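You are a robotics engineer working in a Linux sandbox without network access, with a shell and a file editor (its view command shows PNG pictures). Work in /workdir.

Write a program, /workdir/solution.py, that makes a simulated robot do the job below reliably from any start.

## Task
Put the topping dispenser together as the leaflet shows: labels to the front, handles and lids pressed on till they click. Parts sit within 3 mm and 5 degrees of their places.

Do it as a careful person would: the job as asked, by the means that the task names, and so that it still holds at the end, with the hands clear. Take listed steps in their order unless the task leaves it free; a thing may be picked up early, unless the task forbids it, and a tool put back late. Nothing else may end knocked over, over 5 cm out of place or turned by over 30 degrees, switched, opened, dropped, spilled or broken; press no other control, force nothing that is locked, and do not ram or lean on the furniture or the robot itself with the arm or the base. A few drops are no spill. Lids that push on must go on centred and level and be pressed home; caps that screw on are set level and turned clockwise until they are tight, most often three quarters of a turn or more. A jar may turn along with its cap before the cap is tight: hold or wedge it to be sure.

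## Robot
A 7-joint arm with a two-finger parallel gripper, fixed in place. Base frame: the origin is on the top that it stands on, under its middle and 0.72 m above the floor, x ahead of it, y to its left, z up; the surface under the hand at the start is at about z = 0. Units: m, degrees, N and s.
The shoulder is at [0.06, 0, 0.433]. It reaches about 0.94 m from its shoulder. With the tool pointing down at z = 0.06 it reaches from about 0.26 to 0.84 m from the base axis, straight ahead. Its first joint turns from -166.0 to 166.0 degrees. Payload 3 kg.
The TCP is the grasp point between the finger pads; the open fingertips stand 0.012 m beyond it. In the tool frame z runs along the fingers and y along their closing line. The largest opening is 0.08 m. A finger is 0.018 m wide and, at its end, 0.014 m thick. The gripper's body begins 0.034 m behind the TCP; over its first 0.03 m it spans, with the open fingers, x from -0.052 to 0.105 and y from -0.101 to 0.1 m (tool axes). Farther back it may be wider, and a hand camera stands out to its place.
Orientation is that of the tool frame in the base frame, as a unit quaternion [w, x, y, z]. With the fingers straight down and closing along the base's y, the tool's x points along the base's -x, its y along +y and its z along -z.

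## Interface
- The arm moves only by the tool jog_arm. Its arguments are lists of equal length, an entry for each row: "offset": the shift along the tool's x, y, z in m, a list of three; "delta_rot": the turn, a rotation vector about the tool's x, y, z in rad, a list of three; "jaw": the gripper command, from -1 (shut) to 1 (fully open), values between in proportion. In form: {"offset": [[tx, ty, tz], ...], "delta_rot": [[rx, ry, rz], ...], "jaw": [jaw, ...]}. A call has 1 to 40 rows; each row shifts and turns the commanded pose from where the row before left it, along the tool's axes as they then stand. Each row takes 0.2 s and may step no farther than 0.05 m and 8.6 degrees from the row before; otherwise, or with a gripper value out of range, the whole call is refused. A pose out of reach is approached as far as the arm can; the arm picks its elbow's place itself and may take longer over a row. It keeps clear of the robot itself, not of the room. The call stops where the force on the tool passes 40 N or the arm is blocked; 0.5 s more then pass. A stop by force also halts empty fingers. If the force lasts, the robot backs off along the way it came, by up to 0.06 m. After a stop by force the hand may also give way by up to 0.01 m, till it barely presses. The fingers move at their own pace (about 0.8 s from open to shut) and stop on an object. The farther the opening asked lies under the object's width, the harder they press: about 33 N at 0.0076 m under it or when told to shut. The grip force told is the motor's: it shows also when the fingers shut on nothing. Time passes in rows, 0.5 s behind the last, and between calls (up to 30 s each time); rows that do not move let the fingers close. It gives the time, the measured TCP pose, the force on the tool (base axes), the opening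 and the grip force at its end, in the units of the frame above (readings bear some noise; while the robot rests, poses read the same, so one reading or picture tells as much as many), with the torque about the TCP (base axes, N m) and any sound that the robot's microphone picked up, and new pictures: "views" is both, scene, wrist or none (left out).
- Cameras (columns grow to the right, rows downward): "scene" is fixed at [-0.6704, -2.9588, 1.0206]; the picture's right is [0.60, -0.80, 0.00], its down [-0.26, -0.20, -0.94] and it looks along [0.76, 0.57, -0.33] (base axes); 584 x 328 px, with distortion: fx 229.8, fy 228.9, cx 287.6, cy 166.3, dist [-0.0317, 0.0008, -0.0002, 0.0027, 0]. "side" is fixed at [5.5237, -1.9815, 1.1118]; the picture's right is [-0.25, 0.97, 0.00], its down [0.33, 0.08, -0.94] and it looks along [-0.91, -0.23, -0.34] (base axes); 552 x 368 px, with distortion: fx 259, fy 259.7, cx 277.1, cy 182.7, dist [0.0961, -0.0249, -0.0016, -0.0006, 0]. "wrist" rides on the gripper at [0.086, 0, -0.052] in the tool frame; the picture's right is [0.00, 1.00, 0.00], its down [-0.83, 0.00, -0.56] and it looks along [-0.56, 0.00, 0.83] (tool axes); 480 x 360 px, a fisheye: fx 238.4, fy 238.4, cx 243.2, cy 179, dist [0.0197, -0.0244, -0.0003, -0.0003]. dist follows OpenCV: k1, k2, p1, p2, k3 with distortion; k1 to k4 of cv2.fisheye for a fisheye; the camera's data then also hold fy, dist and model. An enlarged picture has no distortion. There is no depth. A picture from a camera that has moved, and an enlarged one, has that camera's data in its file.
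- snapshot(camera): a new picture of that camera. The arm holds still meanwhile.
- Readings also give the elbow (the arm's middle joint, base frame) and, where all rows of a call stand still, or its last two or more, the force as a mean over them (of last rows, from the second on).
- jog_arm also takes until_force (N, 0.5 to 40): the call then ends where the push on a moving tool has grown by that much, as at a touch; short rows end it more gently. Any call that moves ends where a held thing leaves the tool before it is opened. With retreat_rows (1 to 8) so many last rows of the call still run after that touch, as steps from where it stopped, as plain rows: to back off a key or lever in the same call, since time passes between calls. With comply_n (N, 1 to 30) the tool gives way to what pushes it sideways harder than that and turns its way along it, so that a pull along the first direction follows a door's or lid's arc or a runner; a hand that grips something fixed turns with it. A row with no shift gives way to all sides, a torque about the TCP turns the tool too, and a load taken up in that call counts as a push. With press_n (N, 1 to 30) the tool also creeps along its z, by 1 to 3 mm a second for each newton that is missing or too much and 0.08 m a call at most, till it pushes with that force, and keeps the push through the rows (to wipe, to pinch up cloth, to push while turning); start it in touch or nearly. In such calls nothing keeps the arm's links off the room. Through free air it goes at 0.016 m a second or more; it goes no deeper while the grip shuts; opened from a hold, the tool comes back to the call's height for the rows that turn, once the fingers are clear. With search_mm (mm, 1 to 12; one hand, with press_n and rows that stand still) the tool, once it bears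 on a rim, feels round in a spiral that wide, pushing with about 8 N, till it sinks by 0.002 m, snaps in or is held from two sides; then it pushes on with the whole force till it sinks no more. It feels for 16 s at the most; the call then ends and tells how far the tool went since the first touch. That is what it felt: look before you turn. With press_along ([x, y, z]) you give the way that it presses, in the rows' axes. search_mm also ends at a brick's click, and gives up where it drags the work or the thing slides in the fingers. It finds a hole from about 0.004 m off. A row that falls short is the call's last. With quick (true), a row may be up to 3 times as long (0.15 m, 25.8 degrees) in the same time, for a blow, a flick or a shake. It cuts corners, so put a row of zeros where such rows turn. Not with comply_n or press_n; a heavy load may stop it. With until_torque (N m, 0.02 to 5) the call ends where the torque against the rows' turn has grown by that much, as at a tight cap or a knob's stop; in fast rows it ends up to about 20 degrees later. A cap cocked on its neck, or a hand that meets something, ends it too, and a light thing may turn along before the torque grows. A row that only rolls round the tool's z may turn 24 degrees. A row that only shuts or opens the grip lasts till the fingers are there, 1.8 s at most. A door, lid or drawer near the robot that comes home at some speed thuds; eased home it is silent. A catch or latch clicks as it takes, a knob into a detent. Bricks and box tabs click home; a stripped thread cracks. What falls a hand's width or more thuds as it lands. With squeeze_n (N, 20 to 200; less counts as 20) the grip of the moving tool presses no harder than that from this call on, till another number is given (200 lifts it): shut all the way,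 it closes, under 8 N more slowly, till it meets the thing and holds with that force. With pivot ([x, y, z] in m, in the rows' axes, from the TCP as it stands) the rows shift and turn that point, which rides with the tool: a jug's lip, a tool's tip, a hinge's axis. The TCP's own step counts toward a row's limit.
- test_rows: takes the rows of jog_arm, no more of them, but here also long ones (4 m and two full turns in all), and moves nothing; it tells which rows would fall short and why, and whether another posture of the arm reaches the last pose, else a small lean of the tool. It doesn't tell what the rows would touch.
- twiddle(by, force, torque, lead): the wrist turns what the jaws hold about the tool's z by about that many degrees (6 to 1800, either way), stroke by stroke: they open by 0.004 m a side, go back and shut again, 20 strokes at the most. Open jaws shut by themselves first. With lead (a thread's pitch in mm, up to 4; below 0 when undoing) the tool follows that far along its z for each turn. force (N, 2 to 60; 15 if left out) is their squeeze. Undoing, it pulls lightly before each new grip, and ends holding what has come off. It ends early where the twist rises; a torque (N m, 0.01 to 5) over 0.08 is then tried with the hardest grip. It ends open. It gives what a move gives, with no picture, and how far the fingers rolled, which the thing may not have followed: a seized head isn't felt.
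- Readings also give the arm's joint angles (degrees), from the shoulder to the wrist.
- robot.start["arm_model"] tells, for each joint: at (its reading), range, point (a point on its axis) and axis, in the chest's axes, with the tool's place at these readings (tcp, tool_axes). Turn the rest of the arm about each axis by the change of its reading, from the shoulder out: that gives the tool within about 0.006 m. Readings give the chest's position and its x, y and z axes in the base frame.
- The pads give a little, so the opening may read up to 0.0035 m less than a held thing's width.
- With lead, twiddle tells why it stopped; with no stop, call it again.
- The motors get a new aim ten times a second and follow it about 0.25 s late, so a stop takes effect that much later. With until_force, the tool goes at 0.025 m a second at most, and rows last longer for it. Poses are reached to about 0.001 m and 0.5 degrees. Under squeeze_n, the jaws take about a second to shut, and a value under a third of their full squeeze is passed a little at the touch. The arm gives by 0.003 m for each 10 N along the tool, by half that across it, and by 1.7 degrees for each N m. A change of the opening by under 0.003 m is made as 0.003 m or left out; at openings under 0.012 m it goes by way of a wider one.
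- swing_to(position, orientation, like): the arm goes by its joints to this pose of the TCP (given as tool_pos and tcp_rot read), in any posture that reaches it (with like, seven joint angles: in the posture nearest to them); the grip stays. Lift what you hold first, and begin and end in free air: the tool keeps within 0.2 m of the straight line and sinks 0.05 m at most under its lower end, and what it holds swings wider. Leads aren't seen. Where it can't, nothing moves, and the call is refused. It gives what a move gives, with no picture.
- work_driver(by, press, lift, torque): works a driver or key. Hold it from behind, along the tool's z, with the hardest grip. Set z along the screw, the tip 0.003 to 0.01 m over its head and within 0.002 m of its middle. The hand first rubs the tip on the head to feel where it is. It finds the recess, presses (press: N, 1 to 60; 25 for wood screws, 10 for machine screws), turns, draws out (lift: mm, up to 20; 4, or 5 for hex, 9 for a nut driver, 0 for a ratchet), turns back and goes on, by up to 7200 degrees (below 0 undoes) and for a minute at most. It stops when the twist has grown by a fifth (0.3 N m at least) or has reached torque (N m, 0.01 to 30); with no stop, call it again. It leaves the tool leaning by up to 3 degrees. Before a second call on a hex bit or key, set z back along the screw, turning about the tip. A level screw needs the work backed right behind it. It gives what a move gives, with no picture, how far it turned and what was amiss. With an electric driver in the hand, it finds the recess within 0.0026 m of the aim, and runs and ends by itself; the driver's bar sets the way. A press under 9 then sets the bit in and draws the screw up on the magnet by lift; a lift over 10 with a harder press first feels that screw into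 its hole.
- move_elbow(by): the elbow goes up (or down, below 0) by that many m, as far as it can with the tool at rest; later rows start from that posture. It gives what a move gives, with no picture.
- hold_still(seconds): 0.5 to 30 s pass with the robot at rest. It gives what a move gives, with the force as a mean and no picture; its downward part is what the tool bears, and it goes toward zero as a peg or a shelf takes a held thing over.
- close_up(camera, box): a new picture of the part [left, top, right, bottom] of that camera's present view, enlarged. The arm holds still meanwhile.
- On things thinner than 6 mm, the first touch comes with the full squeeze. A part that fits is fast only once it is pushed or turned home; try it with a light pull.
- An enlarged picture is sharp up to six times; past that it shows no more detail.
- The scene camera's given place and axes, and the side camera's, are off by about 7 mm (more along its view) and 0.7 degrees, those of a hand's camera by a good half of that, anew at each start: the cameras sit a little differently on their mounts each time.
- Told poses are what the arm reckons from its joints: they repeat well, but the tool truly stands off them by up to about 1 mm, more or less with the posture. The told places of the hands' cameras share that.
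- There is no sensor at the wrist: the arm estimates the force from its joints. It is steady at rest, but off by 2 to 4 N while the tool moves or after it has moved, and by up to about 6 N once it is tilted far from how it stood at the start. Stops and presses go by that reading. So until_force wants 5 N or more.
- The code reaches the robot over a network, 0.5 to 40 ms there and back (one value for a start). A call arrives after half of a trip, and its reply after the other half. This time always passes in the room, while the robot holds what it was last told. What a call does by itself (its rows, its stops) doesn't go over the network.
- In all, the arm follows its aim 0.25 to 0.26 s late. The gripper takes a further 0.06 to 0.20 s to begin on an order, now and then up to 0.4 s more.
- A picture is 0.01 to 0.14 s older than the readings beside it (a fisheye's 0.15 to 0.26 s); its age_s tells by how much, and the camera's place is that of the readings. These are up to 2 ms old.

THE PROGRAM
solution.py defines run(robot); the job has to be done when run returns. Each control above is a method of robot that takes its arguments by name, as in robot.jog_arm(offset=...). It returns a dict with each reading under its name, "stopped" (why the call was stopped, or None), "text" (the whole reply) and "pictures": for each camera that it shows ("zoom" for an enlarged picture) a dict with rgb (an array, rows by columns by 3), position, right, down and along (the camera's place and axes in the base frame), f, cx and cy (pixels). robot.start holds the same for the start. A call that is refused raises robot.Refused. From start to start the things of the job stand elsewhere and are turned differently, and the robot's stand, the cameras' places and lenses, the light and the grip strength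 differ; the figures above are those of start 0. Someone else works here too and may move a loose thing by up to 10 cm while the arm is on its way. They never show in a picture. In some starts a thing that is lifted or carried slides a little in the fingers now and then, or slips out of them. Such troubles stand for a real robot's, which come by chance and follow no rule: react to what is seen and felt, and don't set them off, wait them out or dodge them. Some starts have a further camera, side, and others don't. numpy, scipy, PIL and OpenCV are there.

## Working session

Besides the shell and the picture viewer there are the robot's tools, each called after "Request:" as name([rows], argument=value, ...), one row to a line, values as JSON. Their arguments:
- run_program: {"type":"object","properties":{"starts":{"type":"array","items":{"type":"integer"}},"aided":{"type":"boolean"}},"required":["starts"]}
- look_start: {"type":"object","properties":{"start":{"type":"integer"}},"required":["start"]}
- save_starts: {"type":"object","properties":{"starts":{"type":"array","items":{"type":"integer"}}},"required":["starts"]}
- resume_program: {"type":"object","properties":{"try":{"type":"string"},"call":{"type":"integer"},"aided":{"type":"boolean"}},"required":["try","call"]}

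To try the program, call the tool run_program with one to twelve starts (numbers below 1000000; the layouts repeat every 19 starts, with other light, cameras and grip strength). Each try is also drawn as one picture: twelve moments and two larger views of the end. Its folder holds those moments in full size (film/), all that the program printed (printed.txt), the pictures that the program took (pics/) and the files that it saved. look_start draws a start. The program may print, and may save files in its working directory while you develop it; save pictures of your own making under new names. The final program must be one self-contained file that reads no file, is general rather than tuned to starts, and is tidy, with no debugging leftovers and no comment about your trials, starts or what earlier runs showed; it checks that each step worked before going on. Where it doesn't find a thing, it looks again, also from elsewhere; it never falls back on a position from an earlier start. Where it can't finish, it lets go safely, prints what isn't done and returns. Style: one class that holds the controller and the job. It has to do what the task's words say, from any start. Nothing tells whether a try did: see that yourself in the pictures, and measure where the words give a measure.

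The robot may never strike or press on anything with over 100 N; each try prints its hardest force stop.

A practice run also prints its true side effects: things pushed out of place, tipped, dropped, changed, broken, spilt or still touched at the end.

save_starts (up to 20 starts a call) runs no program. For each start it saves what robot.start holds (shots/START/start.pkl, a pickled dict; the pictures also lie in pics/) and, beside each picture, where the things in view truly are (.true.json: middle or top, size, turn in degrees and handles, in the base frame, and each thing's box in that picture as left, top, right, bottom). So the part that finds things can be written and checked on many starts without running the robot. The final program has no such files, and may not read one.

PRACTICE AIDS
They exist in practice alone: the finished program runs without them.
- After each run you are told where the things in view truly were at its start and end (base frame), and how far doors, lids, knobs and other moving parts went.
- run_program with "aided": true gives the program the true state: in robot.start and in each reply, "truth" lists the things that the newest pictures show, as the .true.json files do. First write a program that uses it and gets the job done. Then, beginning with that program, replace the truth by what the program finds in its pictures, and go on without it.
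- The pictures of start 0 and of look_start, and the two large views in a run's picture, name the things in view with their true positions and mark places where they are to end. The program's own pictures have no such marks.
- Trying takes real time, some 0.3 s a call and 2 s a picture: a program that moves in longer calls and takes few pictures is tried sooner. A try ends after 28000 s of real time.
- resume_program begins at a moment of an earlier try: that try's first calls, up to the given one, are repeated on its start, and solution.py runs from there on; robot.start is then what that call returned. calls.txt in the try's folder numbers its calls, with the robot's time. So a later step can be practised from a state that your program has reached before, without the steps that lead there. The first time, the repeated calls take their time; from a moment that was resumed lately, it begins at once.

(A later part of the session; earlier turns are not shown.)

```bash
cd /workdir; cat src/i_grasp*
```

```text
    # --------------------------------------------------------------- planning

    def fitted(self, kind, slot):
        """The part of that kind in the slot, or None."""
        return next((thing for thing in self.things if thing.kind == kind and thing.slot == slot), None)

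    def assembled(self):
        return [thing for thing in self.things if thing.slot is not None]

    def loose(self, kind=None):
        return [thing for thing in self.things
                if thing.kind in self.PARTS and thing.slot is None and kind in (None, thing.kind)]

    def mate(self, kind, slot):
        return self.stand if kind == "chute" else self.fitted(self.PARTS[kind].onto, slot)

    def belongs(self, part, slot):
        return part.kind != "hopper" or part.colour == self.colours[slot]

    def goal(self, kind, slot, like=None):
        """Where the part belongs; of its like turns, the one nearest to the given pose."""
        pose = self.mate(kind, slot).pose @ self.shift(*np.array(self.PARTS[kind].place) * MM)
        if kind == "chute":
            pose = pose @ self.shift(0.1 * slot - 0.05)
        return pose if like is None else self.twin(kind, pose, like)

    def twin(self, kind, pose, like):
        axis, step = self.PARTS[kind].twins
        return max((pose @ self.turn(axis, angle) for angle in range(0, 360, step)),
                   key=lambda other: np.sum(other[:3, :3] * like[:3, :3]))

    def grasps(self, part, tilts, aside=False):
        """Ways to take a part where it lies; with aside, also those that only serve to move it."""
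        x, y, z = np.eye(3)
        ring = [self.turn("z" if part.kind == "lid" else "y", angle)[:3, 0] for angle in range(0, 180, 15)]
        holds = {
            "chute": [((0, 0, 70), (x, y), 56, 0), ((0, 0, 78), (x, y), 56, 10)],
            "wheel": [((0, -36.5, 0.5), ring, 8, 0), ((0, -39.5, 5), ring[:1], 8, 15)],
            "handle": [((0, -3, 0), ring, 32, 0), ((0, -7, 0), ring[:1], 32, 5), ((0, -7, 5), ring[:1], 32, 12)],
            "hopper": [((0, 0, 80), (x, y), 56, 0), ((0, 0, 90), (x, y), 56, 10)],
            "lid": [((0, 0, 25.5), ring, 18, 0)],
        }[part.kind]
        if aside:
            holds += {
                "chute": [((0, 0, up), (x, y), 56, 20) for up in (38, 54)]
                + [((0, 0, 13), (x, y), 44, 25)] * int(part.pose[2, 2] < -0.9),
                "wheel": [((0, along, 0), (x,), 40, 5 + abs(along - 7)) for along in (-6, 7, 20)] + [((0, 42.5, 0), (x,), 8, 20)],
                "handle": [((0, 0, 7), (y,), 20, 30)],
                "hopper": [((0, 0, up), (x, y), 56, 20) for up in (12, 22, 36, 50, 65)],
                "lid": [((0, 0, 8), (x, y), 56, 20)] + [((side, 0, 8), (y,), 56, 25) for side in (-16, 16)],
            }[part.kind]
        found = []
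        for point, ways, width, cost in holds:
            opening = min(80, width + 22) * MM
            for way, side, tilt in itertools.product(ways, (1, -1), tilts):
                way = side * part.pose[:3, :3] @ way
                if abs(way[2]) < (0.13 if ways is ring else 0.52):
                    lean = np.radians(abs(tilt))
                    tip = (12 * np.cos(lean) + 9 * np.sin(lean)) * MM
                    place = self.apply(part.pose, np.array(point) * MM)
                    place[2] = max(place[2] + (tip - 12 * MM) * (part.kind == "lid"),
                                   tip + 2.5 * MM + abs(way[2]) * (opening / 2 + 0.015))
                    tool = (self.shift(*place) @ self.turn("z", np.degrees(np.arctan2(-way[0], way[1])))
                            @ self.turn("x", np.degrees(np.arcsin(way[2]))) @ self.tool_pose((0, 0, 0), 0, tilt))
                    grip = np.linalg.solve(tool, part.pose)
                    end_on = part.kind == "wheel" and grip[0, 3] < -0.01
                    found.append(SimpleNamespace(grip=grip, width=width * MM, tilt=tilt, opening=opening,
                                                 cost=cost + abs(tilt) / 2 + 35 * end_on))
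        return found

    def strain(self, part, tools, opening, backs=((0, 0, 0), (0, 0, 0.04), (0, 0, 0.08))):
        """How awkward each tool pose and the way to it are: infinite where they can't be, more where
        the like has failed before, and BLOCKED more for each loose part that is in the way."""
        tools, things = np.array(tools), self.others(part)
        movable = np.array([thing.kind in self.PARTS and thing.slot is None for thing in things])
        gaps, room = np.ones((len(tools), len(things))), np.full(len(tools), 90.0)
        gaps[:, 0] = self.lowest(self.hand_at(tools, 0, 6))
        for back in [*backs, None]:
            usable = (gaps[:, ~movable].min(1) > 2 * MM) & (room > 3)
            if back is not None and usable.any():
                nearer, less = self.clearance(self.shift(*back) @ tools[usable], opening, things)
                gaps[usable], room[usable] = np.minimum(gaps[usable], nearer), np.minimum(room[usable], less)
        blocks = movable & (gaps < 4 * MM)
        costs = 60 * np.exp(-np.where(blocks, 1, gaps).min(1).clip(0) / (6 * MM)) + 2 * np.maximum(0, 22 - room)
        for failed in self.failed:
            alike = np.einsum("nij,ij->n", tools[:, :3, :3], failed[:3, :3]) > 1 + 2 * np.cos(np.radians(18))
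            costs += 50 * alike * (np.linalg.norm(tools[:, :3, 3] - failed[:3, 3], axis=1) < 0.03)
        return np.where(usable, costs + self.BLOCKED * blocks.sum(1), np.inf)

    def passes(self, plan):
        """The tool poses that the hand passes at the plan's part, and its opening there."""
        if plan.grasp is None:
            tools, opening = [self.shift(*share * plan.way) @ plan.tool for share in (0, 0.5, 1)], 0
        else:
            tools, opening = [plan.part.pose @ np.linalg.inv(plan.grasp.grip)], plan.grasp.opening
        return [self.shift(z=up) @ tool for tool in tools for up in (0, 0.04, 0.08)], opening

    def in_the_way(self, plan):
        things = [thing for thing in self.loose() if thing is not plan.part]
        gaps = self.clearance(*self.passes(plan), things)[0]
        return [thing for thing, gap in zip(things, gaps.T) if gap.min() < 4 * MM]

    def best_grasps(self, part, grasps, count):
        """The easiest of the grasps, with the strain of the pick added to their cost."""
        for opening in {grasp.opening for grasp in grasps}:
            group = [grasp for grasp in grasps if grasp.opening == opening]
            tools = [part.pose @ np.linalg.inv(grasp.grip) for grasp in group]
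            clear = self.separation(self.hand_at(tools, opening), part) > 1.5 * MM
            for grasp, cost in zip(group, np.where(clear, self.strain(part, tools, opening), np.inf)):
                grasp.cost += cost
        return sorted((grasp for grasp in grasps if np.isfinite(grasp.cost)), key=lambda grasp: grasp.cost)[:count]

    @staticmethod
    def turns_left(part):
        """How many quarter turns bring the part the same way up as it is to be fitted."""
        if part.kind in ("wheel", "handle"):
            return int(abs(part.pose[2, 1]) > 0.3)
        return int(part.pose[2, 2] < 0.9) + int(part.pose[2, 2] < -0.4)

    def ready(self, part):
        return not (part.leaning or self.turns_left(part))

    def plan_fit(self, part, slot):
        """The best way to take the part from where it lies to its slot, or None."""
        spec, goal = self.PARTS[part.kind], self.goal(part.kind, slot)
        grasps = self.best_grasps(part, self.grasps(part, range(-30, 41, 10)), 100) if self.ready(part) else []
        if not grasps:
            return None
        axis, step = spec.twins
        angles = range(0, 360, step) if axis == "z" else (0, -15, 15, -30, 30)
        options = list(itertools.product(grasps, angles))
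        tools = [goal @ self.turn(axis, angle) @ np.linalg.inv(grasp.grip) for grasp, angle in options]
        plans = []
        for standoff, above, extra in ((22, 0.025, 0), (10, 0.005, 60)):
            out = -goal[:3, :3] @ spec.way * (spec.depth + standoff) * MM
            costs = self.strain(part, tools, grasps[0].width + 0.01, [(0, 0, 0), out, (0, 0, 0.05), out + (0, 0, above)])
            costs += [extra + grasp.cost + abs(angle) / 3 * (axis == "y") for grasp, angle in options]
            best = costs.argmin()
            if np.isfinite(costs[best]):
                plans.append(SimpleNamespace(part=part, grasp=options[best][0], tool=tools[best], slot=slot,
                                             standoff=standoff, cost=costs[best]))
            if costs[best] < 100:
                break
        return min(plans, key=lambda plan: plan.cost, default=None)

    def free_spots(self, part, count=8):
        """The most open places among those between which the parts lay, and the room round them."""
        cells = self.level(0)[::4, ::4].reshape(-1, 3)
        reach = np.linalg.norm(cells[:, :2] - self.shoulder[:2], axis=1)
        cells = cells[(self.inside(cells) > 0) & (reach > 0.24) & (reach < 0.66)]
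        posts = self.placed_boxes(np.array([[self.shift(*cell[:2], 0.03)] for cell in cells]), [MM, MM, 0.03])
        room = np.min([0.05 + self.inside(cells), *(self.separation(posts, thing) for thing in self.others(part))], 0)
        spots = []
        for index in np.argsort(-room):
            if room[index] > 0.05 and all(np.linalg.norm(cells[index] - spot) > 0.05 for spot, _ in spots):
                spots.append((cells[index], room[index]))
        return spots[:count]

    def plan_move(self, part, slot=None, keep_clear=None, righting=False):
        """The best way to set the part down elsewhere, or None; with righting, turned toward the way up that it needs.

        With slot, it is to be easy to go on from there; with keep_clear, out of the way of that plan.
        """
        pairs = self.rightings(part) if righting else [
            (grasp, self.levelling(part, grasp)) for grasp in self.best_grasps(part, self.grasps(part, range(-40, 61, 10), True), 6)]
        options = [SimpleNamespace(part=part, grasp=grasp, tool=self.set_down(part, grasp, tilt, spot[:2], yaw), slot=None,
                                   cost=grasp.cost + 400 * max(0, 0.14 - room) + 60 * np.linalg.norm(spot - part.pose[:3, 3]))
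                   for (grasp, tilt), (spot, room), yaw in itertools.product(pairs, self.free_spots(part), range(0, 360, 30))]
        if not options:
            return None
        costs = self.strain(part, [option.tool for option in options], max(grasp.opening for grasp, _ in pairs))
        if keep_clear is not None:
            hand = self.hand_at(*self.passes(keep_clear))
            for index in np.flatnonzero(np.isfinite(costs)):
                placed = self.thing(part.kind, None, options[index].tool @ options[index].grasp.grip)
                costs[index] += self.BLOCKED * (self.separation(hand, placed).min() < 0.015)
        for option, cost in zip(options, costs):
            option.cost += cost if cost < self.BLOCKED else np.inf
        options = sorted((option for option in options if np.isfinite(option.cost)), key=lambda option: option.cost)
        if slot is None or not options:
            return options[0] if options else None
        home, tried = (part.pose, part.leaning), []
        for option in options:
            part.pose, part.leaning = self.rested(part.kind, option.tool @ option.grasp.grip), False
            if len(tried) < 8 and not any(np.less(self.gap(part.pose, pose), (0.1, 40)).all() for _, pose in tried):
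                option.then = self.prospect(part, slot)
                option.cost += option.then + self.BLOCKED * self.turns_left(part)
                tried.append((option, part.pose))
                if option.then < 70:
                    break
        part.pose, part.leaning = home
        return min((option for option, _ in tried), key=lambda option: option.cost)

    def prospect(self, part, slot):
        """How awkward the part's next step toward the slot is."""
        steps = [self.plan_fit(part, slot)] if self.ready(part) else [grasp for grasp, _ in self.rightings(part)]
        return min((step.cost for step in steps if step), default=10 * self.BLOCKED)

    def levelling(self, part, grasp):
        """The tilt of the tool at which the held part comes nearest to a way in which it can lie."""
        def lean(tilt):
            pose, axis = self.tool_pose((0, 0, 0), 0, tilt) @ grasp.grip, "xyz".index(self.PARTS[part.kind].twins[0])
            slopes = np.arcsin(np.clip([pose[2, axis], self.rested(part.kind, pose)[2, axis]], -1, 1))
            return np.degrees(np.ptp(slopes)) + abs(tilt - grasp.tilt) / 4

        return min(range(-40, 61, 4), key=lean) if part.leaning else grasp.tilt

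    def plan_push(self, part):
        """The best way to push a part that can't be taken toward where there is more room, or None."""
        middle, top = self.middle(part), self.apply(part.pose, self.shapes[part.kind].corners)[:, 2].max()
        axes = self.shift(*-self.stand.pose[:3, 3]) @ self.stand.pose
        hands = axes @ [self.tool_pose((0, 0, 0), yaw, tilt) for yaw in range(0, 360, 30) for tilt in range(-45, 61, 15)]
        hands[:, :3, 3] = np.c_[-0.012 * hands[:, :2, 2], -self.lowest(self.hand_at(hands, 0))]
        hands = np.vstack([self.shift(*middle[:2], share * top) @ hands for share in (0.3, 0.75)])
        plans = []
        for heading in range(0, 360, 15):
            way = 0.07 * (axes @ self.turn("z", heading))[:3, 0]
            room = self.room_round(part, [self.shift(*share * way) for share in np.linspace(0, 1, 5)])
            if room.min() < min(room[0], 5 * MM) - 2 * MM or self.inside(middle + way) < min(0, self.inside(middle)):
                continue
            starts = np.array([self.shift(*-share * way) @ hands for share in np.arange(0.2, 1.1, 0.06)])
            gaps = self.separation(self.hand_at(starts.reshape(-1, 4, 4), 0), part).reshape(starts.shape[:2])
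            starts = starts[np.argmax(gaps > 4 * MM, 0), range(len(hands))][gaps.max(0) > 4 * MM]
            starts = starts[(self.separation(self.hand_at(self.shift(*0.15 * way) @ starts, 0, 6), part) > 0)
                            & (self.separation(self.hand_at(self.shift(z=0.03) @ starts, 0), part) > 2 * MM)]
            if len(starts):
                costs = self.strain(part, starts, 0, [(0, 0, 0), (0, 0, 0.04), (0, 0, 0.08), way / 2, way, way + (0, 0, 0.05)])
                self.log("shove", heading, len(starts), costs.min())  #D
                costs += 300 * starts[:, 2, 3]
                outward = min(np.linalg.norm((middle + way - self.shoulder)[:2]), 0.3)
                plans.append(SimpleNamespace(part=part, grasp=None, slot=None, tool=starts[costs.argmin()], way=way,
                                             cost=costs.min() - 1000 * (min(room[-1], 0.08) + outward)))
        return min((plan for plan in plans if np.isfinite(plan.cost)), key=lambda plan: plan.cost, default=None)

    def rightings(self, part):
        """The easiest grasps, each with the tilt of the tool that turns the part toward the way up that it needs."""
        swing = 72 if part.kind == "handle" else 36 if part.kind == "lid" and part.pose[2, 2] < -0.95 else 90
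        pairs = [(grasp, grasp.tilt + way * swing) for way in (-1, 1)
                 for grasp in self.best_grasps(part, self.grasps(part, -way * np.array([25, 36, 47, 58]), True), 24)]
        pairs = [pair for pair in pairs if self.righted(part, self.tool_pose((0, 0, 0), 0, pair[1]) @ pair[0].grip)
                 and self.lowest(self.hand_at([self.set_down(part, *pair, (0, 0), 0)], 0, 6))[0] > 2 * MM]
        return sorted(pairs, key=lambda pair: pair[0].cost)[:4]

    def righted(self, part, pose):
        """Whether the part, let go at the pose, is nearer to the way up that it needs."""
        pose = self.rested(part.kind, pose)
        return abs(pose[2, 1]) < 0.3 if part.kind == "handle" else pose[2, 2] > part.pose[2, 2] + 0.15

    def set_down(self, part, grasp, tilt, place, yaw):
        """The tool pose at which the held part touches the table at the place."""
        tool, shape = self.tool_pose((0, 0, 0), yaw, tilt), self.shapes[part.kind]
        middle, corners = (self.apply(tool @ grasp.grip, points) for points in (shape.middle, shape.corners))
        return self.shift(*(place - middle[:2]), -corners[:, 2].min()) @ tool

    def rested(self, kind, pose):
        """The pose in which a part comes to lie on the table when it is let go at the pose."""
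        ups = np.array(self.PARTS[kind].rests, float)
        if kind in ("wheel", "handle"):
            pose = max((pose @ self.turn("y", angle) for angle in range(0, 360, 60 if kind == "wheel" else 5)),
                       key=lambda other: other[2, 2])
        else:
            ups = np.vstack([self.apply(self.turn("z", angle), ups) for angle in range(0, 360, 90)])
        up = max(ups @ pose[:3, :3].T, key=lambda way: way[2])
        return self.lay(kind, self.upright(up) @ pose, self.apply(pose, self.shapes[kind].middle)[:2])

    def upright(self, up):
        """The least turn that makes the direction point up."""
        axis = np.cross(up, (0, 0, 1)) + (1e-9, 0, 0)
        return self.screw(np.r_[0, 0, 0, axis / np.linalg.norm(axis) * np.arctan2(np.hypot(*up[:2]), up[2])])

    def lay(self, kind, pose, place):
        """The pose shifted so that the part lies on the table with its middle over the place."""
        shape = self.shapes[kind]
        return self.shift(*(place - self.apply(pose, shape.middle)[:2]), -self.apply(pose, shape.corners)[:, 2].min()) @ pose

    def cramped(self):
        """The loose parts that will be much harder to take once the steps up to theirs are done."""
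        def ease(part):
            grasps = self.best_grasps(part, self.grasps(part, range(-20, 41, 10), True), 1)
            return grasps[0].cost % self.BLOCKED if grasps else np.inf

        real, parts = self.things, self.loose()
        now, later = [ease(part) for part in parts], {}
        self.things = list(real)
        for kind in self.PARTS:
            self.things += [self.thing(kind, None, self.goal(kind, slot), slot) for slot in (0, 1)]
            later.update({index: ease(part) for index, part in enumerate(parts) if part.kind == kind})
        self.things = real
        self.log("cramped", [(part.kind, now[index], later[index]) for index, part in enumerate(parts) if later[index] > 15])  #D
        return [part for index, part in enumerate(parts) if later[index] > now[index] + 40]

    def plan_regrasp(self, part, slot):
        """The best move after which the part is easier to fit, or None."""
        righting = self.plan_move(part, slot, righting=True) if self.turns_left(part) else None
        if righting and righting.grasp.cost < self.BLOCKED:
            return righting
        plain = self.plan_move(part, slot)
        return plain if not righting or plain and max(plain.grasp.cost, plain.then) < self.BLOCKED else righting

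    def plan_part(self, kind, slot):
        """The next move of a part of the kind toward the slot, or None."""
        parts = [part for part in self.loose(kind) if self.belongs(part, slot)]
        if not parts:
            raise LookupError(f"no {kind} is to be seen")
        plans = [self.plan_fit(part, slot) for part in parts if self.ready(part) and (kind != "hopper" or self.find_label(part))]
        if min((plan.cost for plan in plans if plan), default=np.inf) > 0.8 * self.BLOCKED:
            plans += [self.plan_regrasp(part, slot) for part in parts]
        return (min(filter(None, plans), key=lambda plan: plan.cost + 40 * (plan.slot is None), default=None)
                or next(filter(None, map(self.plan_push, parts)), None))

    def plan(self, kind, slot):
        """The next move toward getting a part into the slot: first of all, of what is or will be in the way."""
        strays = [part for part in self.loose() if part.leaning] + ([] if self.assembled() else self.cramped())
        plan = next(filter(None, map(self.plan_move, strays)), None) or self.plan_part(kind, slot)
        for _ in range(3):
            blockers = self.in_the_way(plan) if plan else []
            if blockers:
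                plan = self.plan_move(blockers[0], keep_clear=plan) or self.plan_push(blockers[0])
        if plan is None:
            for part in self.loose(kind):
                self.forget(part)
            raise RuntimeError(f"there is no way to take a {kind} and fit it")
        return plan
```

```bash
cd /workdir; cat src/j_act*
```

```text
    # --------------------------------------------------------------- handling

    def feel(self, goal, force=8, step=0.004):
        """Goes straight toward the goal until something resists. False if something did."""
        free = self.jog(self.line(self.tool, goal, step), rest=2, until_force=force)
        if self.held and not self.holding():
            raise RuntimeError(f"the {self.held.kind} slipped out of the fingers")
        return free

    def holding(self):
        return self.held is not None and self.reading["grip_width"] > self.width - 4 * MM

    def take(self, part, grasp):
        """Takes hold of a loose part and lifts it clear."""
        self.set_jaw(grasp.opening)
        self.go(self.shift(z=0.08) @ part.pose @ np.linalg.inv(grasp.grip))
        self.look_again(part)
        tool = part.pose @ np.linalg.inv(grasp.grip)
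        if not (self.settle(self.shift(z=0.08) @ tool, 2 * MM) and self.feel(tool, step=0.005)
                and self.settle(tool, 0.6 * MM)):
            self.log("unsettled", self.delta(tool, self.tool), np.degrees(self.angles), self.force, self.reading["text"][:300])  #D
            raise RuntimeError(f"the hand can't get down to the {part.kind}")
        self.look_again(part)
        distance, angle = self.gap(part.pose, tool @ grasp.grip)
        if distance > 5 * MM or angle > 10:
            raise RuntimeError(f"the {part.kind} has moved")
        self.set_jaw(0)
        self.log("width", self.reading["grip_width"], self.force)  #D
        trouble = f"the fingers missed the {part.kind}"
        if abs(self.reading["grip_width"] - grasp.width + 0.7 * MM) < 3.5 * MM:
            self.held, self.grip, self.width, self.returns = part, grasp.grip, grasp.width, 0
            lifts = [self.shift(z=up) for up in np.arange(0.02, 0.1, 0.01)]
            if self.feel(lifts[np.argmax(self.room_round(part, lifts) > 0)] @ tool, 12, 0.005):
                return
            self.feel(tool)
            trouble = f"the {part.kind} is caught"
        self.let_go(grasp.opening)
        self.forget(part)
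        raise RuntimeError(trouble)

    def shove(self, plan):
        """Pushes a loose part along the table with the shut fingers."""
        self.set_jaw(0.02)
        self.go(self.shift(z=0.08) @ plan.tool)
        self.look_again(plan.part)
        self.set_jaw(0)
        pushed = self.feel(plan.tool, step=0.005) and self.feel(self.shift(*plan.way) @ plan.tool, step=0.005)
        self.forget(plan.part)
        if not pushed:
            raise RuntimeError(f"the {plan.part.kind} can't be pushed")
        self.move([self.shift(*-0.1 * plan.way) @ self.tool])
        self.rise(0.06)

    def let_go(self, opening, rest=0):
        """Opens the fingers and lifts the hand off the part."""
        self.held = None
        self.set_jaw(opening)
        self.move([], rest)
        self.rise(0.06)

    def held_outline(self):
        return self.outline(self.thing(self.held.kind, None, self.tool @ self.grip), 0.008)

    def put_down(self, tool):
        """Sets the held part on the table, with the hand at about that pose."""
        part = self.held
        self.go(self.shift(z=0.03) @ tool)
        view = self.close_up(self.held_outline())
        self.measure_grip(view)
        self.show("put", view, [(part.kind, self.tool @ self.grip)])  #D
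        if part.kind not in ("wheel", "handle") and (tool @ self.grip)[2, 2] > 0.95:
            tool = self.rested(part.kind, tool @ self.grip) @ np.linalg.inv(self.grip)
        tool = self.shift(z=-self.apply(tool @ self.grip, self.shapes[part.kind].corners)[:, 2].min()) @ tool
        self.settle(self.shift(z=0.02) @ tool, MM)
        self.feel(self.shift(z=-MM) @ tool, 6, 0.003)
        self.log("put", part.kind, self.delta(tool, self.tool), self.force)  #D
        part.pose, part.leaning = self.rested(part.kind, self.tool @ self.grip), False
        self.let_go(self.width + 0.008, 3)

    def way(self):
        """The direction in which the held part goes home."""
        return self.stand.pose[:3, :3] @ self.PARTS[self.held.kind].way

    def before(self, tool, back):
        """The tool's pose with the held part drawn out of its place and that many mm farther."""
        return self.shift(*-self.way() * (self.PARTS[self.held.kind].depth + back) * MM) @ tool

    def short(self, tool):
        return (tool[:3, 3] - self.tool[:3, 3]) @ self.way()

    def align(self, slot, like, back):
        """Brings the held part before its place, by a picture that shows both.

        Returns the tool's pose with the part home.
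        """
        part = self.held
        mate = self.mate("wheel" if part.kind == "handle" else part.kind, slot)
        target = self.thing(part.kind, None, self.goal(part.kind, slot))
        beside = self.outline(mate, 0.005) if part.kind == "handle" else self.outline(target, 0.02)
        view = self.close_up(np.vstack([self.held_outline(), beside]))
        self.measure_grip(view)
        self.show("align", view, [(part.kind, self.tool @ self.grip), (mate.kind, mate.pose)])  #D
        self.measure_mate(mate, view, part.kind != "handle")
        tool = self.goal(part.kind, slot, like @ self.grip) @ np.linalg.inv(self.grip)
        if min(self.separation(self.hand_at([tool], self.width), thing)[0] for thing in self.others()) < -2 * MM:
            raise RuntimeError(f"the {part.kind} has slid too far in the fingers")
        self.settle(self.before(tool, back))
        if self.gap(self.tool, self.before(tool, back))[0] > MM: self.log("unsettled", self.delta(self.before(tool, back), self.tool), np.degrees(self.angles))  #D
        if self.gap(self.tool, self.before(tool, back))[0] > 4 * MM:
            raise RuntimeError("the arm can't get there")
        return tool

    def push_in(self, tool):
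        """Lowers the held part into its place. False if it didn't get there."""
        self.feel(self.shift(*self.way() * 4 * MM) @ tool, 8, 0.002)
        self.log("push", self.short(tool) * 1000, self.delta(tool, self.tool, self.stand.pose), self.force, self.truth(self.held, self.tool @ self.grip, True))  #D
        return self.short(tool) < min(0.45 * self.PARTS[self.held.kind].depth, 6) * MM

    def press(self, limit, count):
        """Presses on step by step, up to the limit (N), until there is a click. False if none came."""
        for _ in range(count):
            if "snap" in self.heard or -self.force @ self.way() > limit:
                break
            stopped = not self.jog([self.shift(*self.way() * 1.5 * MM) @ self.tool], rest=3)
            self.log("press", self.force)  #D
            if stopped:
                break
        return "snap" in self.heard

    def push_handle(self, tool):
        """Presses the held handle onto its shaft, which slides back by its play, and draws that forward again."""
        home = self.shift(*self.way() * self.PLAY) @ tool
        self.feel(self.shift(*self.way() * 2 * MM) @ home, 7, 0.002)
        self.log("push", self.short(home) * 1000, self.delta(home, self.tool, self.stand.pose), self.force, self.heard, self.truth(self.held, self.tool @ self.grip, True))  #D
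        clicked = "snap" in self.heard or self.short(home) < 5 * MM and self.press(11, 3)
        if clicked:
            self.settle(tool)
        return clicked

    def push_lid(self, tool):
        """Presses the held lid onto its hopper; if it sticks half way in, it is let fall level first."""
        self.push_in(tool)
        if 2.5 * MM < self.short(tool) < 5 * MM:
            self.set_jaw(self.width + 0.005)
            self.set_jaw(0)
        clicked = self.short(tool) < 5 * MM and self.press(45, 18)
        self.jog([self.shift(z=self.GIVE * max(0, self.force[2])) @ self.tool], rest=3)
        return clicked

    def seat(self, plan):
        """Fits the held part into its slot and lets go of it."""
        part = self.held
        push = {"handle": self.push_handle, "lid": self.push_lid}.get(part.kind, self.push_in)
        self.go(self.before(plan.tool, plan.standoff))
        self.align(plan.slot, plan.tool, 5)
        for _ in range(4):
            tool = self.align(plan.slot, plan.tool, 2)
            self.heard = ""
            if push(tool):
                break
            self.move(self.line(self.tool, self.before(tool, 8), 0.004), rest=3)
        else:
            raise RuntimeError(f"the {part.kind} doesn't go in")
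        part.slot = plan.slot
        part.pose = self.goal(part.kind, plan.slot)
        self.let_go(self.width + 0.01)
        if not self.sits(part, 0.35):
            self.forget(part)
            raise RuntimeError(f"the {part.kind} hasn't stayed in its place")

    # -------------------------------------------------------------------- job

    def recover(self, tried=None):
        """Frees the hand after a step toward the tried pose has failed; a part that it holds goes back."""
        self.jog([], rest=6)
        if self.held and self.reading["grip_width"] < 2.5 * MM:
            self.log("DROPPED", self.held.kind, (self.tool @ self.grip)[:3, 3], self.truth(self.held, self.tool @ self.grip))  #D
            self.held.pose = self.tool @ self.grip
            self.forget(self.held)
            self.held = None
            self.set_jaw(0.014)
        elif tried is not None:
            self.failed.append(tried)
        self.rise(0.06)
        if self.held:
            self.put_back()

    def put_back(self):
        """Returns the held part to the table; where it isn't sure how that hangs in the fingers, from high up and by feel."""
        part, self.returns = self.held, self.returns + 1
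        if self.returns == 1 and self.holding() and self.measure_grip(self.close_up(self.held_outline())):
            self.put_down(self.refuge)
            return
        self.log("HANGING", self.held.kind, self.reading["grip_width"], self.returns)  #D
        self.width = self.reading["grip_width"]
        if self.returns < 4 and not self.fly(self.shift(z=0.08) @ self.refuge):
            raise RuntimeError("the arm can't get there")
        self.jog(self.line(self.tool, self.shift(z=self.refuge[2, 3] - self.tool[2, 3]) @ self.tool, 0.004), until_force=6)
        part.pose = self.tool @ self.grip
        self.forget(part)
        self.let_go(min(0.08, self.width + 0.02))

    def install(self, kind, slot):
        """Gets a part of the kind into the slot, clearing the way for it and trying again as needed."""
        trouble, tried = None, None
        if self.missing(kind):
            self.searches = len(self.ROUNDS)
        for _ in range(24):
            try:
                if trouble:
                    self.recover(tried)
                trouble, tried = None, None
                self.survey()
                if self.fitted(kind, slot):
                    return
                plan = self.plan(kind, slot)
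                self.log("PLAN", kind, slot, plan.part.kind, "fit" if plan.slot is not None else "move", plan.grasp.tilt if plan.grasp else "SHOVE", plan.cost, self.to_polar(plan.tool))  #D
                if plan.grasp is None:
                    tried = plan.tool
                    self.shove(plan)
                    continue
                tried = plan.part.pose @ np.linalg.inv(plan.grasp.grip)
                self.refuge = plan.tool if plan.part.leaning else tried
                self.take(plan.part, plan.grasp)
                tried = plan.tool
                if plan.slot is None:
                    self.put_down(plan.tool)
                else:
                    self.seat(plan)
            except RuntimeError as error:
                self.log("ERROR", kind, slot, error)  #D
                trouble = error
        if not self.fitted(kind, slot):
            raise trouble or RuntimeError(f"no {kind} could be brought into place")

    def withdraw(self):
        """Lets go of what is still held, on the table, and lifts the hand clear."""
        for _ in range(6):
            try:
                if self.held:
                    self.recover()
                if self.fly(self.from_polar([0.4, self.to_polar(self.tool)[1], 0.42, 0, 0, 0])):
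                    return
            except RuntimeError as error:
                print("While withdrawing:", error)

    def run(self):
        try:
            self.survey()
            slots = sorted((0, 1), key=lambda slot: self.to_polar(self.goal("chute", slot) @ self.DOWN)[0])
            for kind, slot in itertools.product(self.PARTS, slots):
                self.install(kind, slot)
        except (LookupError, RuntimeError) as error:
            print("Stopped:", error)
        self.withdraw()
        undone = [f"{self.SIDES[slot]} {kind}" for kind in self.PARTS for slot in (0, 1) if not self.fitted(kind, slot)]
        print("Not fitted: " + ", ".join(undone) if undone else "The dispenser is put together.")


def run(robot):
    DispenserJob(robot).run()
```

```bash
cd /workdir; python3 dev/build.py; wc -l solution.py; grep -n "#D\|self.log\|self.show\|truth" solution.py | head; cat dev/build.py; cat dev/lg.sh; cat dev/t56.py
```

```text
2031 lines
2031 solution.py
726:            if thing.colour == colour and self.showing([view], self.middle(thing)):
1105:            seen = self.showing(views, self.apply(pose, shape.middle))
1145:        seen = self.showing(views, self.middle(part), screens)
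1260:                    seen = self.showing(views, place, screens)
import sys,glob,re
src=''.join(open(f).read() for f in sorted(glob.glob('/workdir/src/*.py')))
if len(sys.argv)>1:
    src+=''.join('\n\n'+open('/workdir/dev/'+a+'.py').read() for a in sys.argv[1:])
else:
    src=''.join(l for l in src.splitlines(True) if not l.rstrip().endswith('#D'))
open('/workdir/solution.py','w').write(src); compile(src,'solution.py','exec'); print(len(src.splitlines()),'lines')
#!/bin/bash
# lg.sh run [pattern] : short view of the logs
for d in /workdir/runs/$1_start${3:-*}; do echo "== $d"; grep -v " pic \|None stopped in row" $d/log.txt | grep -E "${2:-ERROR|push|press|ROUTE|astray|REFUSED|swing off|Trace|Error|missing|\*}" | cut -c6-${W:-190}; done
from rp import *
r=sys.argv[1]; j,v,d=rstate(r,int(sys.argv[2])); kind=sys.argv[3]; slot=int(sys.argv[4])
j.held=None
j0=rstate(r,int(sys.argv[5]) if len(sys.argv)>5 else 14)[0]
j.table+=[j0.middle(t)[:2] for t in j0.loose()]+[j.middle(t)[:2] for t in j.loose()]+list(j.apply(j.stand.pose,j.shapes['stand'].corners)[:,:2])
for part in j.loose(kind):
    print(part.pose[2,:3].round(2),j.middle(part),[(g.tilt,t,round(g.cost)) for g,t in j.rightings(part)] if not j.ready(part) else '')
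    for n in range(4):
        t0=time.time(); p=j.plan(kind,slot); print(p.part.kind,p.slot,p.grasp and p.grasp.tilt,round(p.cost),j.to_polar(p.tool),'%.1fs'%(time.time()-t0))
        if p.slot is not None: break
        p.part.pose=j.rested(p.part.kind,p.tool@p.grasp.grip) if p.grasp else j.shift(*p.way)@p.part.pose; p.part.leaning=False
```

Request:
run_program(starts=[1000,1001,1002])

```text
start 1000: the program ran to its end; ended at 885 s after 511 calls; force stops 1, the hardest at 40 N; side effects: none; picture: runs/033_start1000/film.png
truly, at the start (base frame, m): dispenser stand middle [0.454, -0.035, 0.053], turned 128.0 degrees; chute middle [0.304, -0.074, 0.042], turned -120.0 degrees; paddle wheel middle [0.395, -0.343, 0.018], turned 111.0 degrees; green hopper middle [0.503, 0.105, 0.048], turned -55.0 degrees; chute middle [0.61, 0.052, 0.042], turned 41.0 degrees; paddle wheel middle [0.659, -0.015, 0.018], turned 151.0 degrees; orange hopper middle [0.309, -0.305, 0.048], turned -137.0 degrees; dispenser handle middle [0.463, -0.206, 0.01], turned 175.0 degrees; hopper lid middle [0.319, -0.418, 0.013], turned 60.0 degrees; dispenser handle middle [0.588, -0.128, 0.01], turned 123.0 degrees; hopper lid middle [0.768, 0.026, 0.013], turned 71.0 degrees
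truly, at the end (base frame, m): dispenser stand middle [0.454, -0.035, 0.053], turned 128.0 degrees; chute middle [0.483, -0.076, 0.119], turned -52.0 degrees; paddle wheel middle [0.488, -0.07, 0.13], turned 128.0 degrees; green hopper middle [0.483, -0.076, 0.199], turned 128.0 degrees; chute middle [0.421, 0.003, 0.119], turned -52.0 degrees; paddle wheel middle [0.427, 0.008, 0.13], turned 128.0 degrees; orange hopper middle [0.421, 0.003, 0.199], turned 128.0 degrees; dispenser handle middle [0.517, -0.048, 0.13], turned 128.0 degrees; hopper lid middle [0.421, 0.003, 0.252], turned -142.0 degrees; dispenser handle middle [0.456, 0.03, 0.13], turned -55.0 degrees; hopper lid middle [0.483, -0.076, 0.252], turned 38.0 degrees
truly, parts that move: breakfast box left inner wall turns from 90 (shut) to 0 (open) degrees: 0 at the start, 0 to 0 on the way, 0 at the end; breakfast box left wall top turns from 90 (shut) to 0 (open) degrees: 0 at the start, 0 to 0 on the way, 0 at the end; breakfast box left outer wall turns from 90 (shut) to 0 (open) degrees: -0 at the start, -0 to -0 on the way, -0 at the end; breakfast box left front ear turns from 90 (shut) to 0 (open) degrees: -0 at the start, -0 to -0 on the way, -0 at the end
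The dispenser is put together.

start 1001: the program ran to its end; ended at 741 s after 438 calls; force stops 0; side effects: none; picture: runs/033_start1001/film.png
truly, at the start (base frame, m): dispenser stand middle [0.292, 0.248, 0.053], turned 91.0 degrees; chute middle [0.466, 0.25, 0.042], turned 117.0 degrees; paddle wheel middle [0.456, 0.095, 0.018], turned -164.0 degrees; green hopper middle [0.415, 0.666, 0.048], turned 37.0 degrees; chute middle [0.286, 0.447, 0.042], turned -144.0 degrees; paddle wheel middle [0.432, 0.44, 0.018], turned -137.0 degrees; orange hopper middle [0.311, 0.029, 0.048], turned -22.0 degrees; dispenser handle middle [0.383, 0.088, 0.01], turned 101.0 degrees; hopper lid middle [0.491, -0.02, 0.013], turned 86.0 degrees; dispenser handle middle [0.393, 0.342, 0.01], turned 110.0 degrees; hopper lid middle [0.417, 0.552, 0.013], turned -43.0 degrees
truly, at the end (base frame, m): dispenser stand middle [0.292, 0.248, 0.053], turned 91.0 degrees; chute middle [0.289, 0.199, 0.119], turned 91.0 degrees; paddle wheel middle [0.296, 0.298, 0.13], turned 91.0 degrees; green hopper middle [0.289, 0.199, 0.199], turned 91.0 degrees; chute middle [0.288, 0.298, 0.119], turned 91.0 degrees; orange hopper middle [0.288, 0.298, 0.199], turned 91.0 degrees; hopper lid middle [0.288, 0.298, 0.252], turned 91.0 degrees; dispenser handle middle [0.332, 0.299, 0.13], turned -89.0 degrees; hopper lid middle [0.289, 0.199, 0.252], turned -89.0 degrees; leaflet middle [0.063, 0.457, 0.133], turned 90.0 degrees
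truly, parts that move: breakfast box left inner wall turns from 90 (shut) to 0 (open) degrees: 0 at the start, 0 to 0 on the way, 0 at the end; breakfast box left outer wall turns from 90 (shut) to 0 (open) degrees: -0 at the start, -0 to -0 on the way, -0 at the end; breakfast box left back ear turns from 90 (shut) to 0 (open) degrees: 0 at the start, 0 to 0 on the way, 0 at the end; breakfast box left wall top turns from 90 (shut) to 0 (open) degrees: 0 at the start, 0 to 0 on the way, 0 at the end; breakfast box left front ear turns from 90 (shut) to 0 (open) degrees: -0 at the start, -0 to -0 on the way, -0 at the end
The dispenser is put together.

start 1002: the program ran to its end; ended at 888 s after 531 calls; force stops 0; side effects: none; picture: runs/033_start1002/film.png
truly, at the start (base frame, m): dispenser stand middle [0.246, 0.254, 0.053], turned 79.0 degrees; chute middle [0.347, 0.021, 0.042], turned 69.0 degrees; paddle wheel middle [0.501, 0.04, 0.018], turned 164.0 degrees; green hopper middle [0.377, 0.484, 0.048], turned -94.0 degrees; chute middle [0.275, 0.428, 0.042], turned -76.0 degrees; paddle wheel middle [0.479, 0.463, 0.018], turned -173.0 degrees; orange hopper middle [0.394, 0.136, 0.048], turned -80.0 degrees; dispenser handle middle [0.465, 0.186, 0.01], turned -63.0 degrees; hopper lid middle [0.469, -0.073, 0.013], turned -157.0 degrees; dispenser handle middle [0.366, 0.416, 0.01], turned 166.0 degrees; hopper lid middle [0.393, 0.688, 0.013], turned -146.0 degrees
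truly, at the end (base frame, m): dispenser stand middle [0.246, 0.254, 0.053], turned 79.0 degrees; chute middle [0.234, 0.206, 0.119], turned 79.0 degrees; paddle wheel middle [0.261, 0.302, 0.13], turned 79.0 degrees; green hopper middle [0.234, 0.205, 0.199], turned 79.0 degrees; chute middle [0.253, 0.304, 0.119], turned -101.0 degrees; paddle wheel middle [0.24, 0.205, 0.13], turned 79.0 degrees; orange hopper middle [0.253, 0.304, 0.199], turned 79.0 degrees; dispenser handle middle [0.297, 0.295, 0.13], turned 79.0 degrees; hopper lid middle [0.253, 0.304, 0.252], turned -101.0 degrees; dispenser handle middle [0.276, 0.198, 0.13], turned -101.0 degrees; hopper lid middle [0.234, 0.205, 0.252], turned 79.0 degrees; leaflet middle [0.033, 0.474, 0.133], turned 85.0 degrees
truly, parts that move: breakfast box left inner wall turns from 90 (shut) to 0 (open) degrees: 0 at the start, 0 to 0 on the way, 0 at the end; breakfast box left wall top turns from 90 (shut) to 0 (open) degrees: 0 at the start, 0 to 0 on the way, 0 at the end; breakfast box left outer wall turns from 90 (shut) to 0 (open) degrees: -0 at the start, -0 to -0 on the way, -0 at the end; breakfast box left front ear turns from 90 (shut) to 0 (open) degrees: -0 at the start, -0 to -0 on the way, -0 at the end; breakfast box left back ear turns from 90 (shut) to 0 (open) degrees: 0 at the start, 0 to 0 on the way, 0 at the end
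The dispenser is put together.
```

View /workdir/runs/033_start1001/film.png

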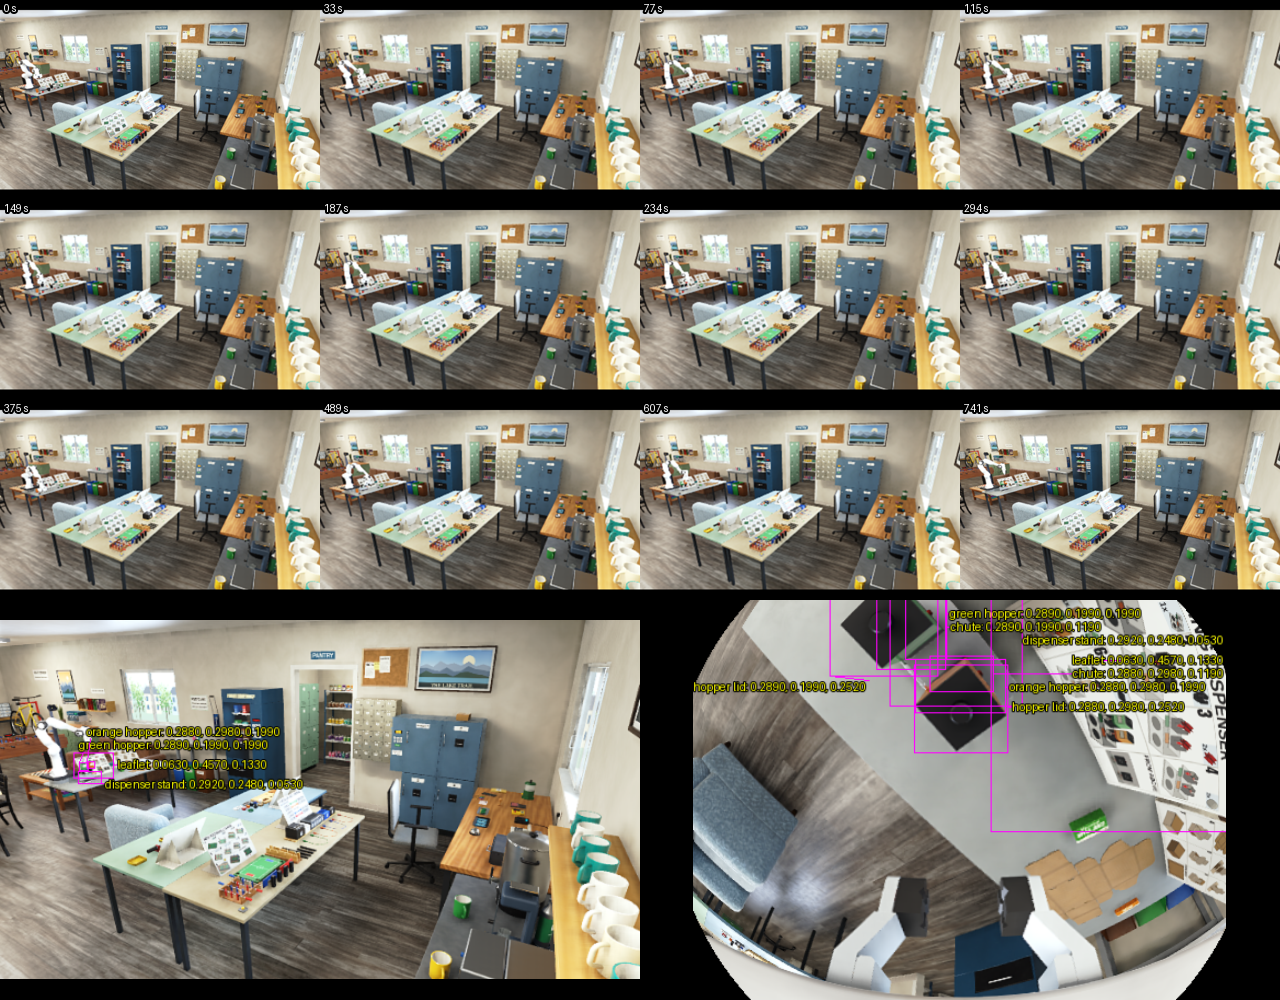

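```bash
cd /workdir; cp solution.py bak/solution_033.py; ls runs/033_start1001 runs/033_start1001/film; cat runs/033_start100*/printed.txt; grep -n "force\|stopped" runs/033_start1000/calls.txt | grep -v until | head
```

```text
runs/033_start1001:
calls.txt
film
film.png
pics
printed.txt
solution.py

runs/033_start1001/film:
00_0s.png
01_33s.png
02_77s.png
03_115s.png
04_149s.png
05_187s.png
06_234s.png
07_294s.png
08_375s.png
09_489s.png
10_607s.png
11_741s.png
The dispenser is put together.
The dispenser is put together.
The dispenser is put together.
```

```bash
cd /workdir; head -5 runs/033_start1000/calls.txt | cut -c1-250; grep -n -i "stop" runs/033_start1000/calls.txt | cut -c1-250 | tail -30
```

```text
1 0.1 s snapshot
2 2.2 s swing_to
3 3.1 s jog_arm
4 3.1 s snapshot
5 5.3 s swing_to
```

```bash
cd /workdir; cat dev/rp.py; cat dev/sab.py; cat dev/dbg.py | head -90
```

```text
from off import *
import json,pickle
def rdir(r): return glob.glob('/workdir/runs/%s_start%s'%tuple(r.split('_')))[0]
def rjob(r): return Job(SimpleNamespace(start=pickle.load(open(rdir(r)+'/start.pkl','rb'))))
def rviews(j,r,cam='wrist'):
    out=[]
    for f in sorted(glob.glob(rdir(r)+'/pics/*_%s.json'%cam)):
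        p=json.load(open(f)); p['rgb']=cv2.imread(f[:-4]+'png')[:,:,::-1].copy()
        v=j.read_picture(p); v.tool=v.told@np.linalg.inv(j.LENS); v.opening=0.08; v.name=f.split('/')[-1]; out.append(v)
    return out
def rstate(r,n):
    j=rjob(r); d=pickle.load(open(rdir(r)+'/d%03d.pkl'%n,'rb')); j.mount=d['mount']; j.grip=d['grip']; j.things=[]
    for k,c,P,slot,held in d['things']:
        t=j.thing(k,c,P); t.slot=slot; j.things.append(t)
        if held: j.held=t
        if k=='stand': j.stand=t
    v=SimpleNamespace(**d['view']); j.tool=v.tool; j.reading=dict(j.reading,grip_width=v.opening)
    return j,v,d
def rwide(j,r,n):
    d=pickle.load(open(rdir(r)+'/w%03d.pkl'%n,'rb')); p=dict(d['pic'],rgb=cv2.imdecode(d['jpg'],1))
    v=j.read_picture(p); v.tool=v.told@np.linalg.inv(j.LENS); v.opening=d['reading'].get('grip_width',0.014); v.truth=d['truth']; return v
def tdist(j,kind,pose,truth):
    c=j.apply(pose,j.shapes[kind].middle); ts=[t for t in truth if KIND.get(t['name'])==kind]
    if not ts: return 'T-'
    t=min(ts,key=lambda t:np.linalg.norm(t['centre']-c)); ax=pose[:3,1 if kind in('wheel','handle') else 2]
    return 'T%s t%s/%.0f'%(((c-t['centre'])*1000).round(),t['tilt'],np.degrees(np.arccos(ax[2])))
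# dev only: lets held parts fall at random moments to exercise the recovery
_P=0.55; _MAX=4
_take0=DispenserJob.take; _jog0=DispenserJob.jog; _low0=DispenserJob.low_way
_RS=[None]; _DONE=set()
def _take(self,part,grasp):
    self.drop_in=None; _take0(self,part,grasp); self.fresh=True
def _low(self,goal):
    way=_low0(self,goal)
    if _RS[0] is None: _RS[0]=np.random.default_rng(int(self.wide.rgb.astype(int).sum()))
    if getattr(self,'fresh',False) and way and self.held.kind not in _DONE and _RS[0].random()<_P:
        self.drop_in=int(len(way)*_RS[0].uniform(0.1,1.0)) if _RS[0].random()<0.7 else len(way)-int(_RS[0].integers(0,4))
    self.fresh=False
    return way
def _jog(self,path,rest=0,**options):
    n=getattr(self,'drop_in',None)
    if n is None or not self.held or not len(path): return _jog0(self,path,rest,**options)
    if n>=len(path):
        self.drop_in=n-len(path); return _jog0(self,path,rest,**options)
    self.drop_in=None; _DONE.add(self.held.kind)
    p=[self.tool,*path[:n+2]]; p+=p[-1:]*2; rows=self.rows(p); k=min(len(p)-1,4)
    rows['jaw'][-k:]=[min(1.,(self.width+0.012)/0.04-1)]*k
    self.note(self.robot.jog_arm(**rows))
    self.log('SABOTAGE',self.held.kind,(np.linalg.solve(self.stand.pose,self.tool@self.grip)[:3,3]*1000).round())
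    up=(self.tool[:3,:3].T@[0,0,0.012]).tolist(); self.note(self.robot.jog_arm(offset=[up]*3+[[0,0,0]]*5,delta_rot=[[0,0,0]]*8,jaw=rows['jaw'][-1:]*3+[-1]*5))
    self.reading['stopped']='sabotage'
    return False
DispenserJob.take=_take; DispenserJob.jog=_jog; DispenserJob.low_way=_low
import time as _time, pickle as _pickle
_KIND={'dispenser stand':'stand','chute':'chute','paddle wheel':'wheel','green hopper':'hopper','orange hopper':'hopper','dispenser handle':'handle','hopper lid':'lid','leaflet':'leaflet'}
_T0=_time.time(); _LOG=open('log.txt','w'); _N=[0]; _W=[0]; _TR=[[]]
def _fmt(x):
    if isinstance(x,(float,np.floating)): return '%.3g'%x if abs(x)<1 else '%.2f'%x
    if isinstance(x,np.ndarray): return '['+' '.join(_fmt(float(round(v,3))) for v in x.ravel())+']'
    if isinstance(x,(list,tuple)): return '('+' '.join(_fmt(v) for v in x)+')'
    if isinstance(x,dict): return '{'+' '.join('%s:%s'%(k,_fmt(v)) for k,v in x.items())+'}'
    return str(x)
def _log(self,*a):
    _LOG.write('%4.0f %4.0f '%(_time.time()-_T0,self.reading.get('clock',0))+' '.join(_fmt(x) for x in a)+'\n'); _LOG.flush()
def _delta(self,a,b,axes=None):
    R=np.eye(3) if axes is None else axes[:3,:3]
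    return np.r_[(b[:3,3]-a[:3,3])@R*1000,Rotation.from_matrix(b[:3,:3]@a[:3,:3].T).as_rotvec(degrees=True)@R].round(1)
def _truth(self,thing,pose=None,rel=False):
    pose=thing.pose if pose is None else pose
    c=self.apply(pose,self.shapes[thing.kind].middle)
    ts=[t for t in _TR[0] if _KIND.get(t['name'])==thing.kind]
    if not ts: return 'T-'
    t=min(ts,key=lambda t:np.linalg.norm(t['centre']-c)); yaw=np.degrees(np.arctan2(pose[1,0],pose[0,0]))
    per={'chute':180,'lid':90,'handle':180}.get(thing.kind,360)
    out='T'+_fmt(((c-t['centre'])*1000).round(1))+' y%.1f t%s'%((yaw-t['yaw']+per/2)%per-per/2,t['tilt'])
    st=[u for u in _TR[0] if u['name']=='dispenser stand']
    if rel and st: out+=' rel'+_fmt(((np.array(t['centre'])-[*st[0]['centre'][:2],0])@self.turn('z',st[0]['yaw'])[:3,:3]*1000).round(1))+' %d'%((t['yaw']-st[0]['yaw']+180)%360-180)
    return out
def _show(self,name,v,items):
    _N[0]+=1; sc=1.5
    im=cv2.resize((255*(v.rgb/255.)**0.6).astype('uint8'),None,fx=sc,fy=sc,interpolation=cv2.INTER_CUBIC)
    for kind,pose in items:
        shape=self.shapes[kind]
        idx,n,w=self.edges(v,shape,pose,[*[(self.shapes[k],p) for k,p in items if p is not pose],*self.hand(v)])
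        if not len(idx): continue
        p=self.project(v,self.apply(pose,shape.points[idx])); m,c=self.find_edges(v,p,n,2)
        for q,mm,cc in zip(p,m,c):
            col=(0,255,0) if abs(mm)<0.8 and cc>0.3 else (255,255,0) if abs(mm)<1.5 and cc>0.3 else (255,0,255)
            cv2.circle(im,tuple(int(round(x*8)) for x in (q+0.5)*sc-0.5),10,col,-1,cv2.LINE_AA,3)
    cv2.imwrite('d%03d_%s_%s.jpg'%(_N[0],name,items[0][0]),im[::-1,::-1,::-1])
    keep={k:x for k,x in vars(v).items() if k not in('tones','hand')}
    _pickle.dump(dict(view=keep,items=items,mount=self.mount,grip=self.grip,things=[(t.kind,t.colour,t.pose,t.slot,t is self.held) for t in self.things],truth=_TR[0]),open('d%03d.pkl'%_N[0],'wb'))
    self.log('   pic',_N[0])
class _Spy:
    def __init__(s,r): s.r=r; s.start=r.start; s.Refused=r.Refused; _pickle.dump(r.start,open('start.pkl','wb'))
    def __getattr__(s,n):
        f=getattr(s.r,n)
        def call(**k):
            out=f(**k)
            if out.get('truth'): _TR[0]=out['truth']
            for cam,p in (out.get('pictures') or {}).items():
                if cam=='wrist':
                    _W[0]+=1; _pickle.dump(dict(pic={k:v for k,v in p.items() if k!='rgb'},jpg=cv2.imencode('.png',p['rgb'])[1],truth=_TR[0],reading={k:v for k,v in out.items() if k not in('pictures','truth')}),open('w%03d.pkl'%_W[0],'wb'))
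                    _LOG.write('%4.0f %4.0f    pic wide %d\n'%(_time.time()-_T0,out.get('clock',0),_W[0]))
            return out
        return call
DispenserJob.log=_log; DispenserJob.delta=_delta; DispenserJob.truth=_truth; DispenserJob.show=_show
def run(robot):
    try: DispenserJob(_Spy(robot)).run()
    except Exception:
        import traceback; traceback.print_exc(); _LOG.write(traceback.format_exc()); _LOG.flush()
```

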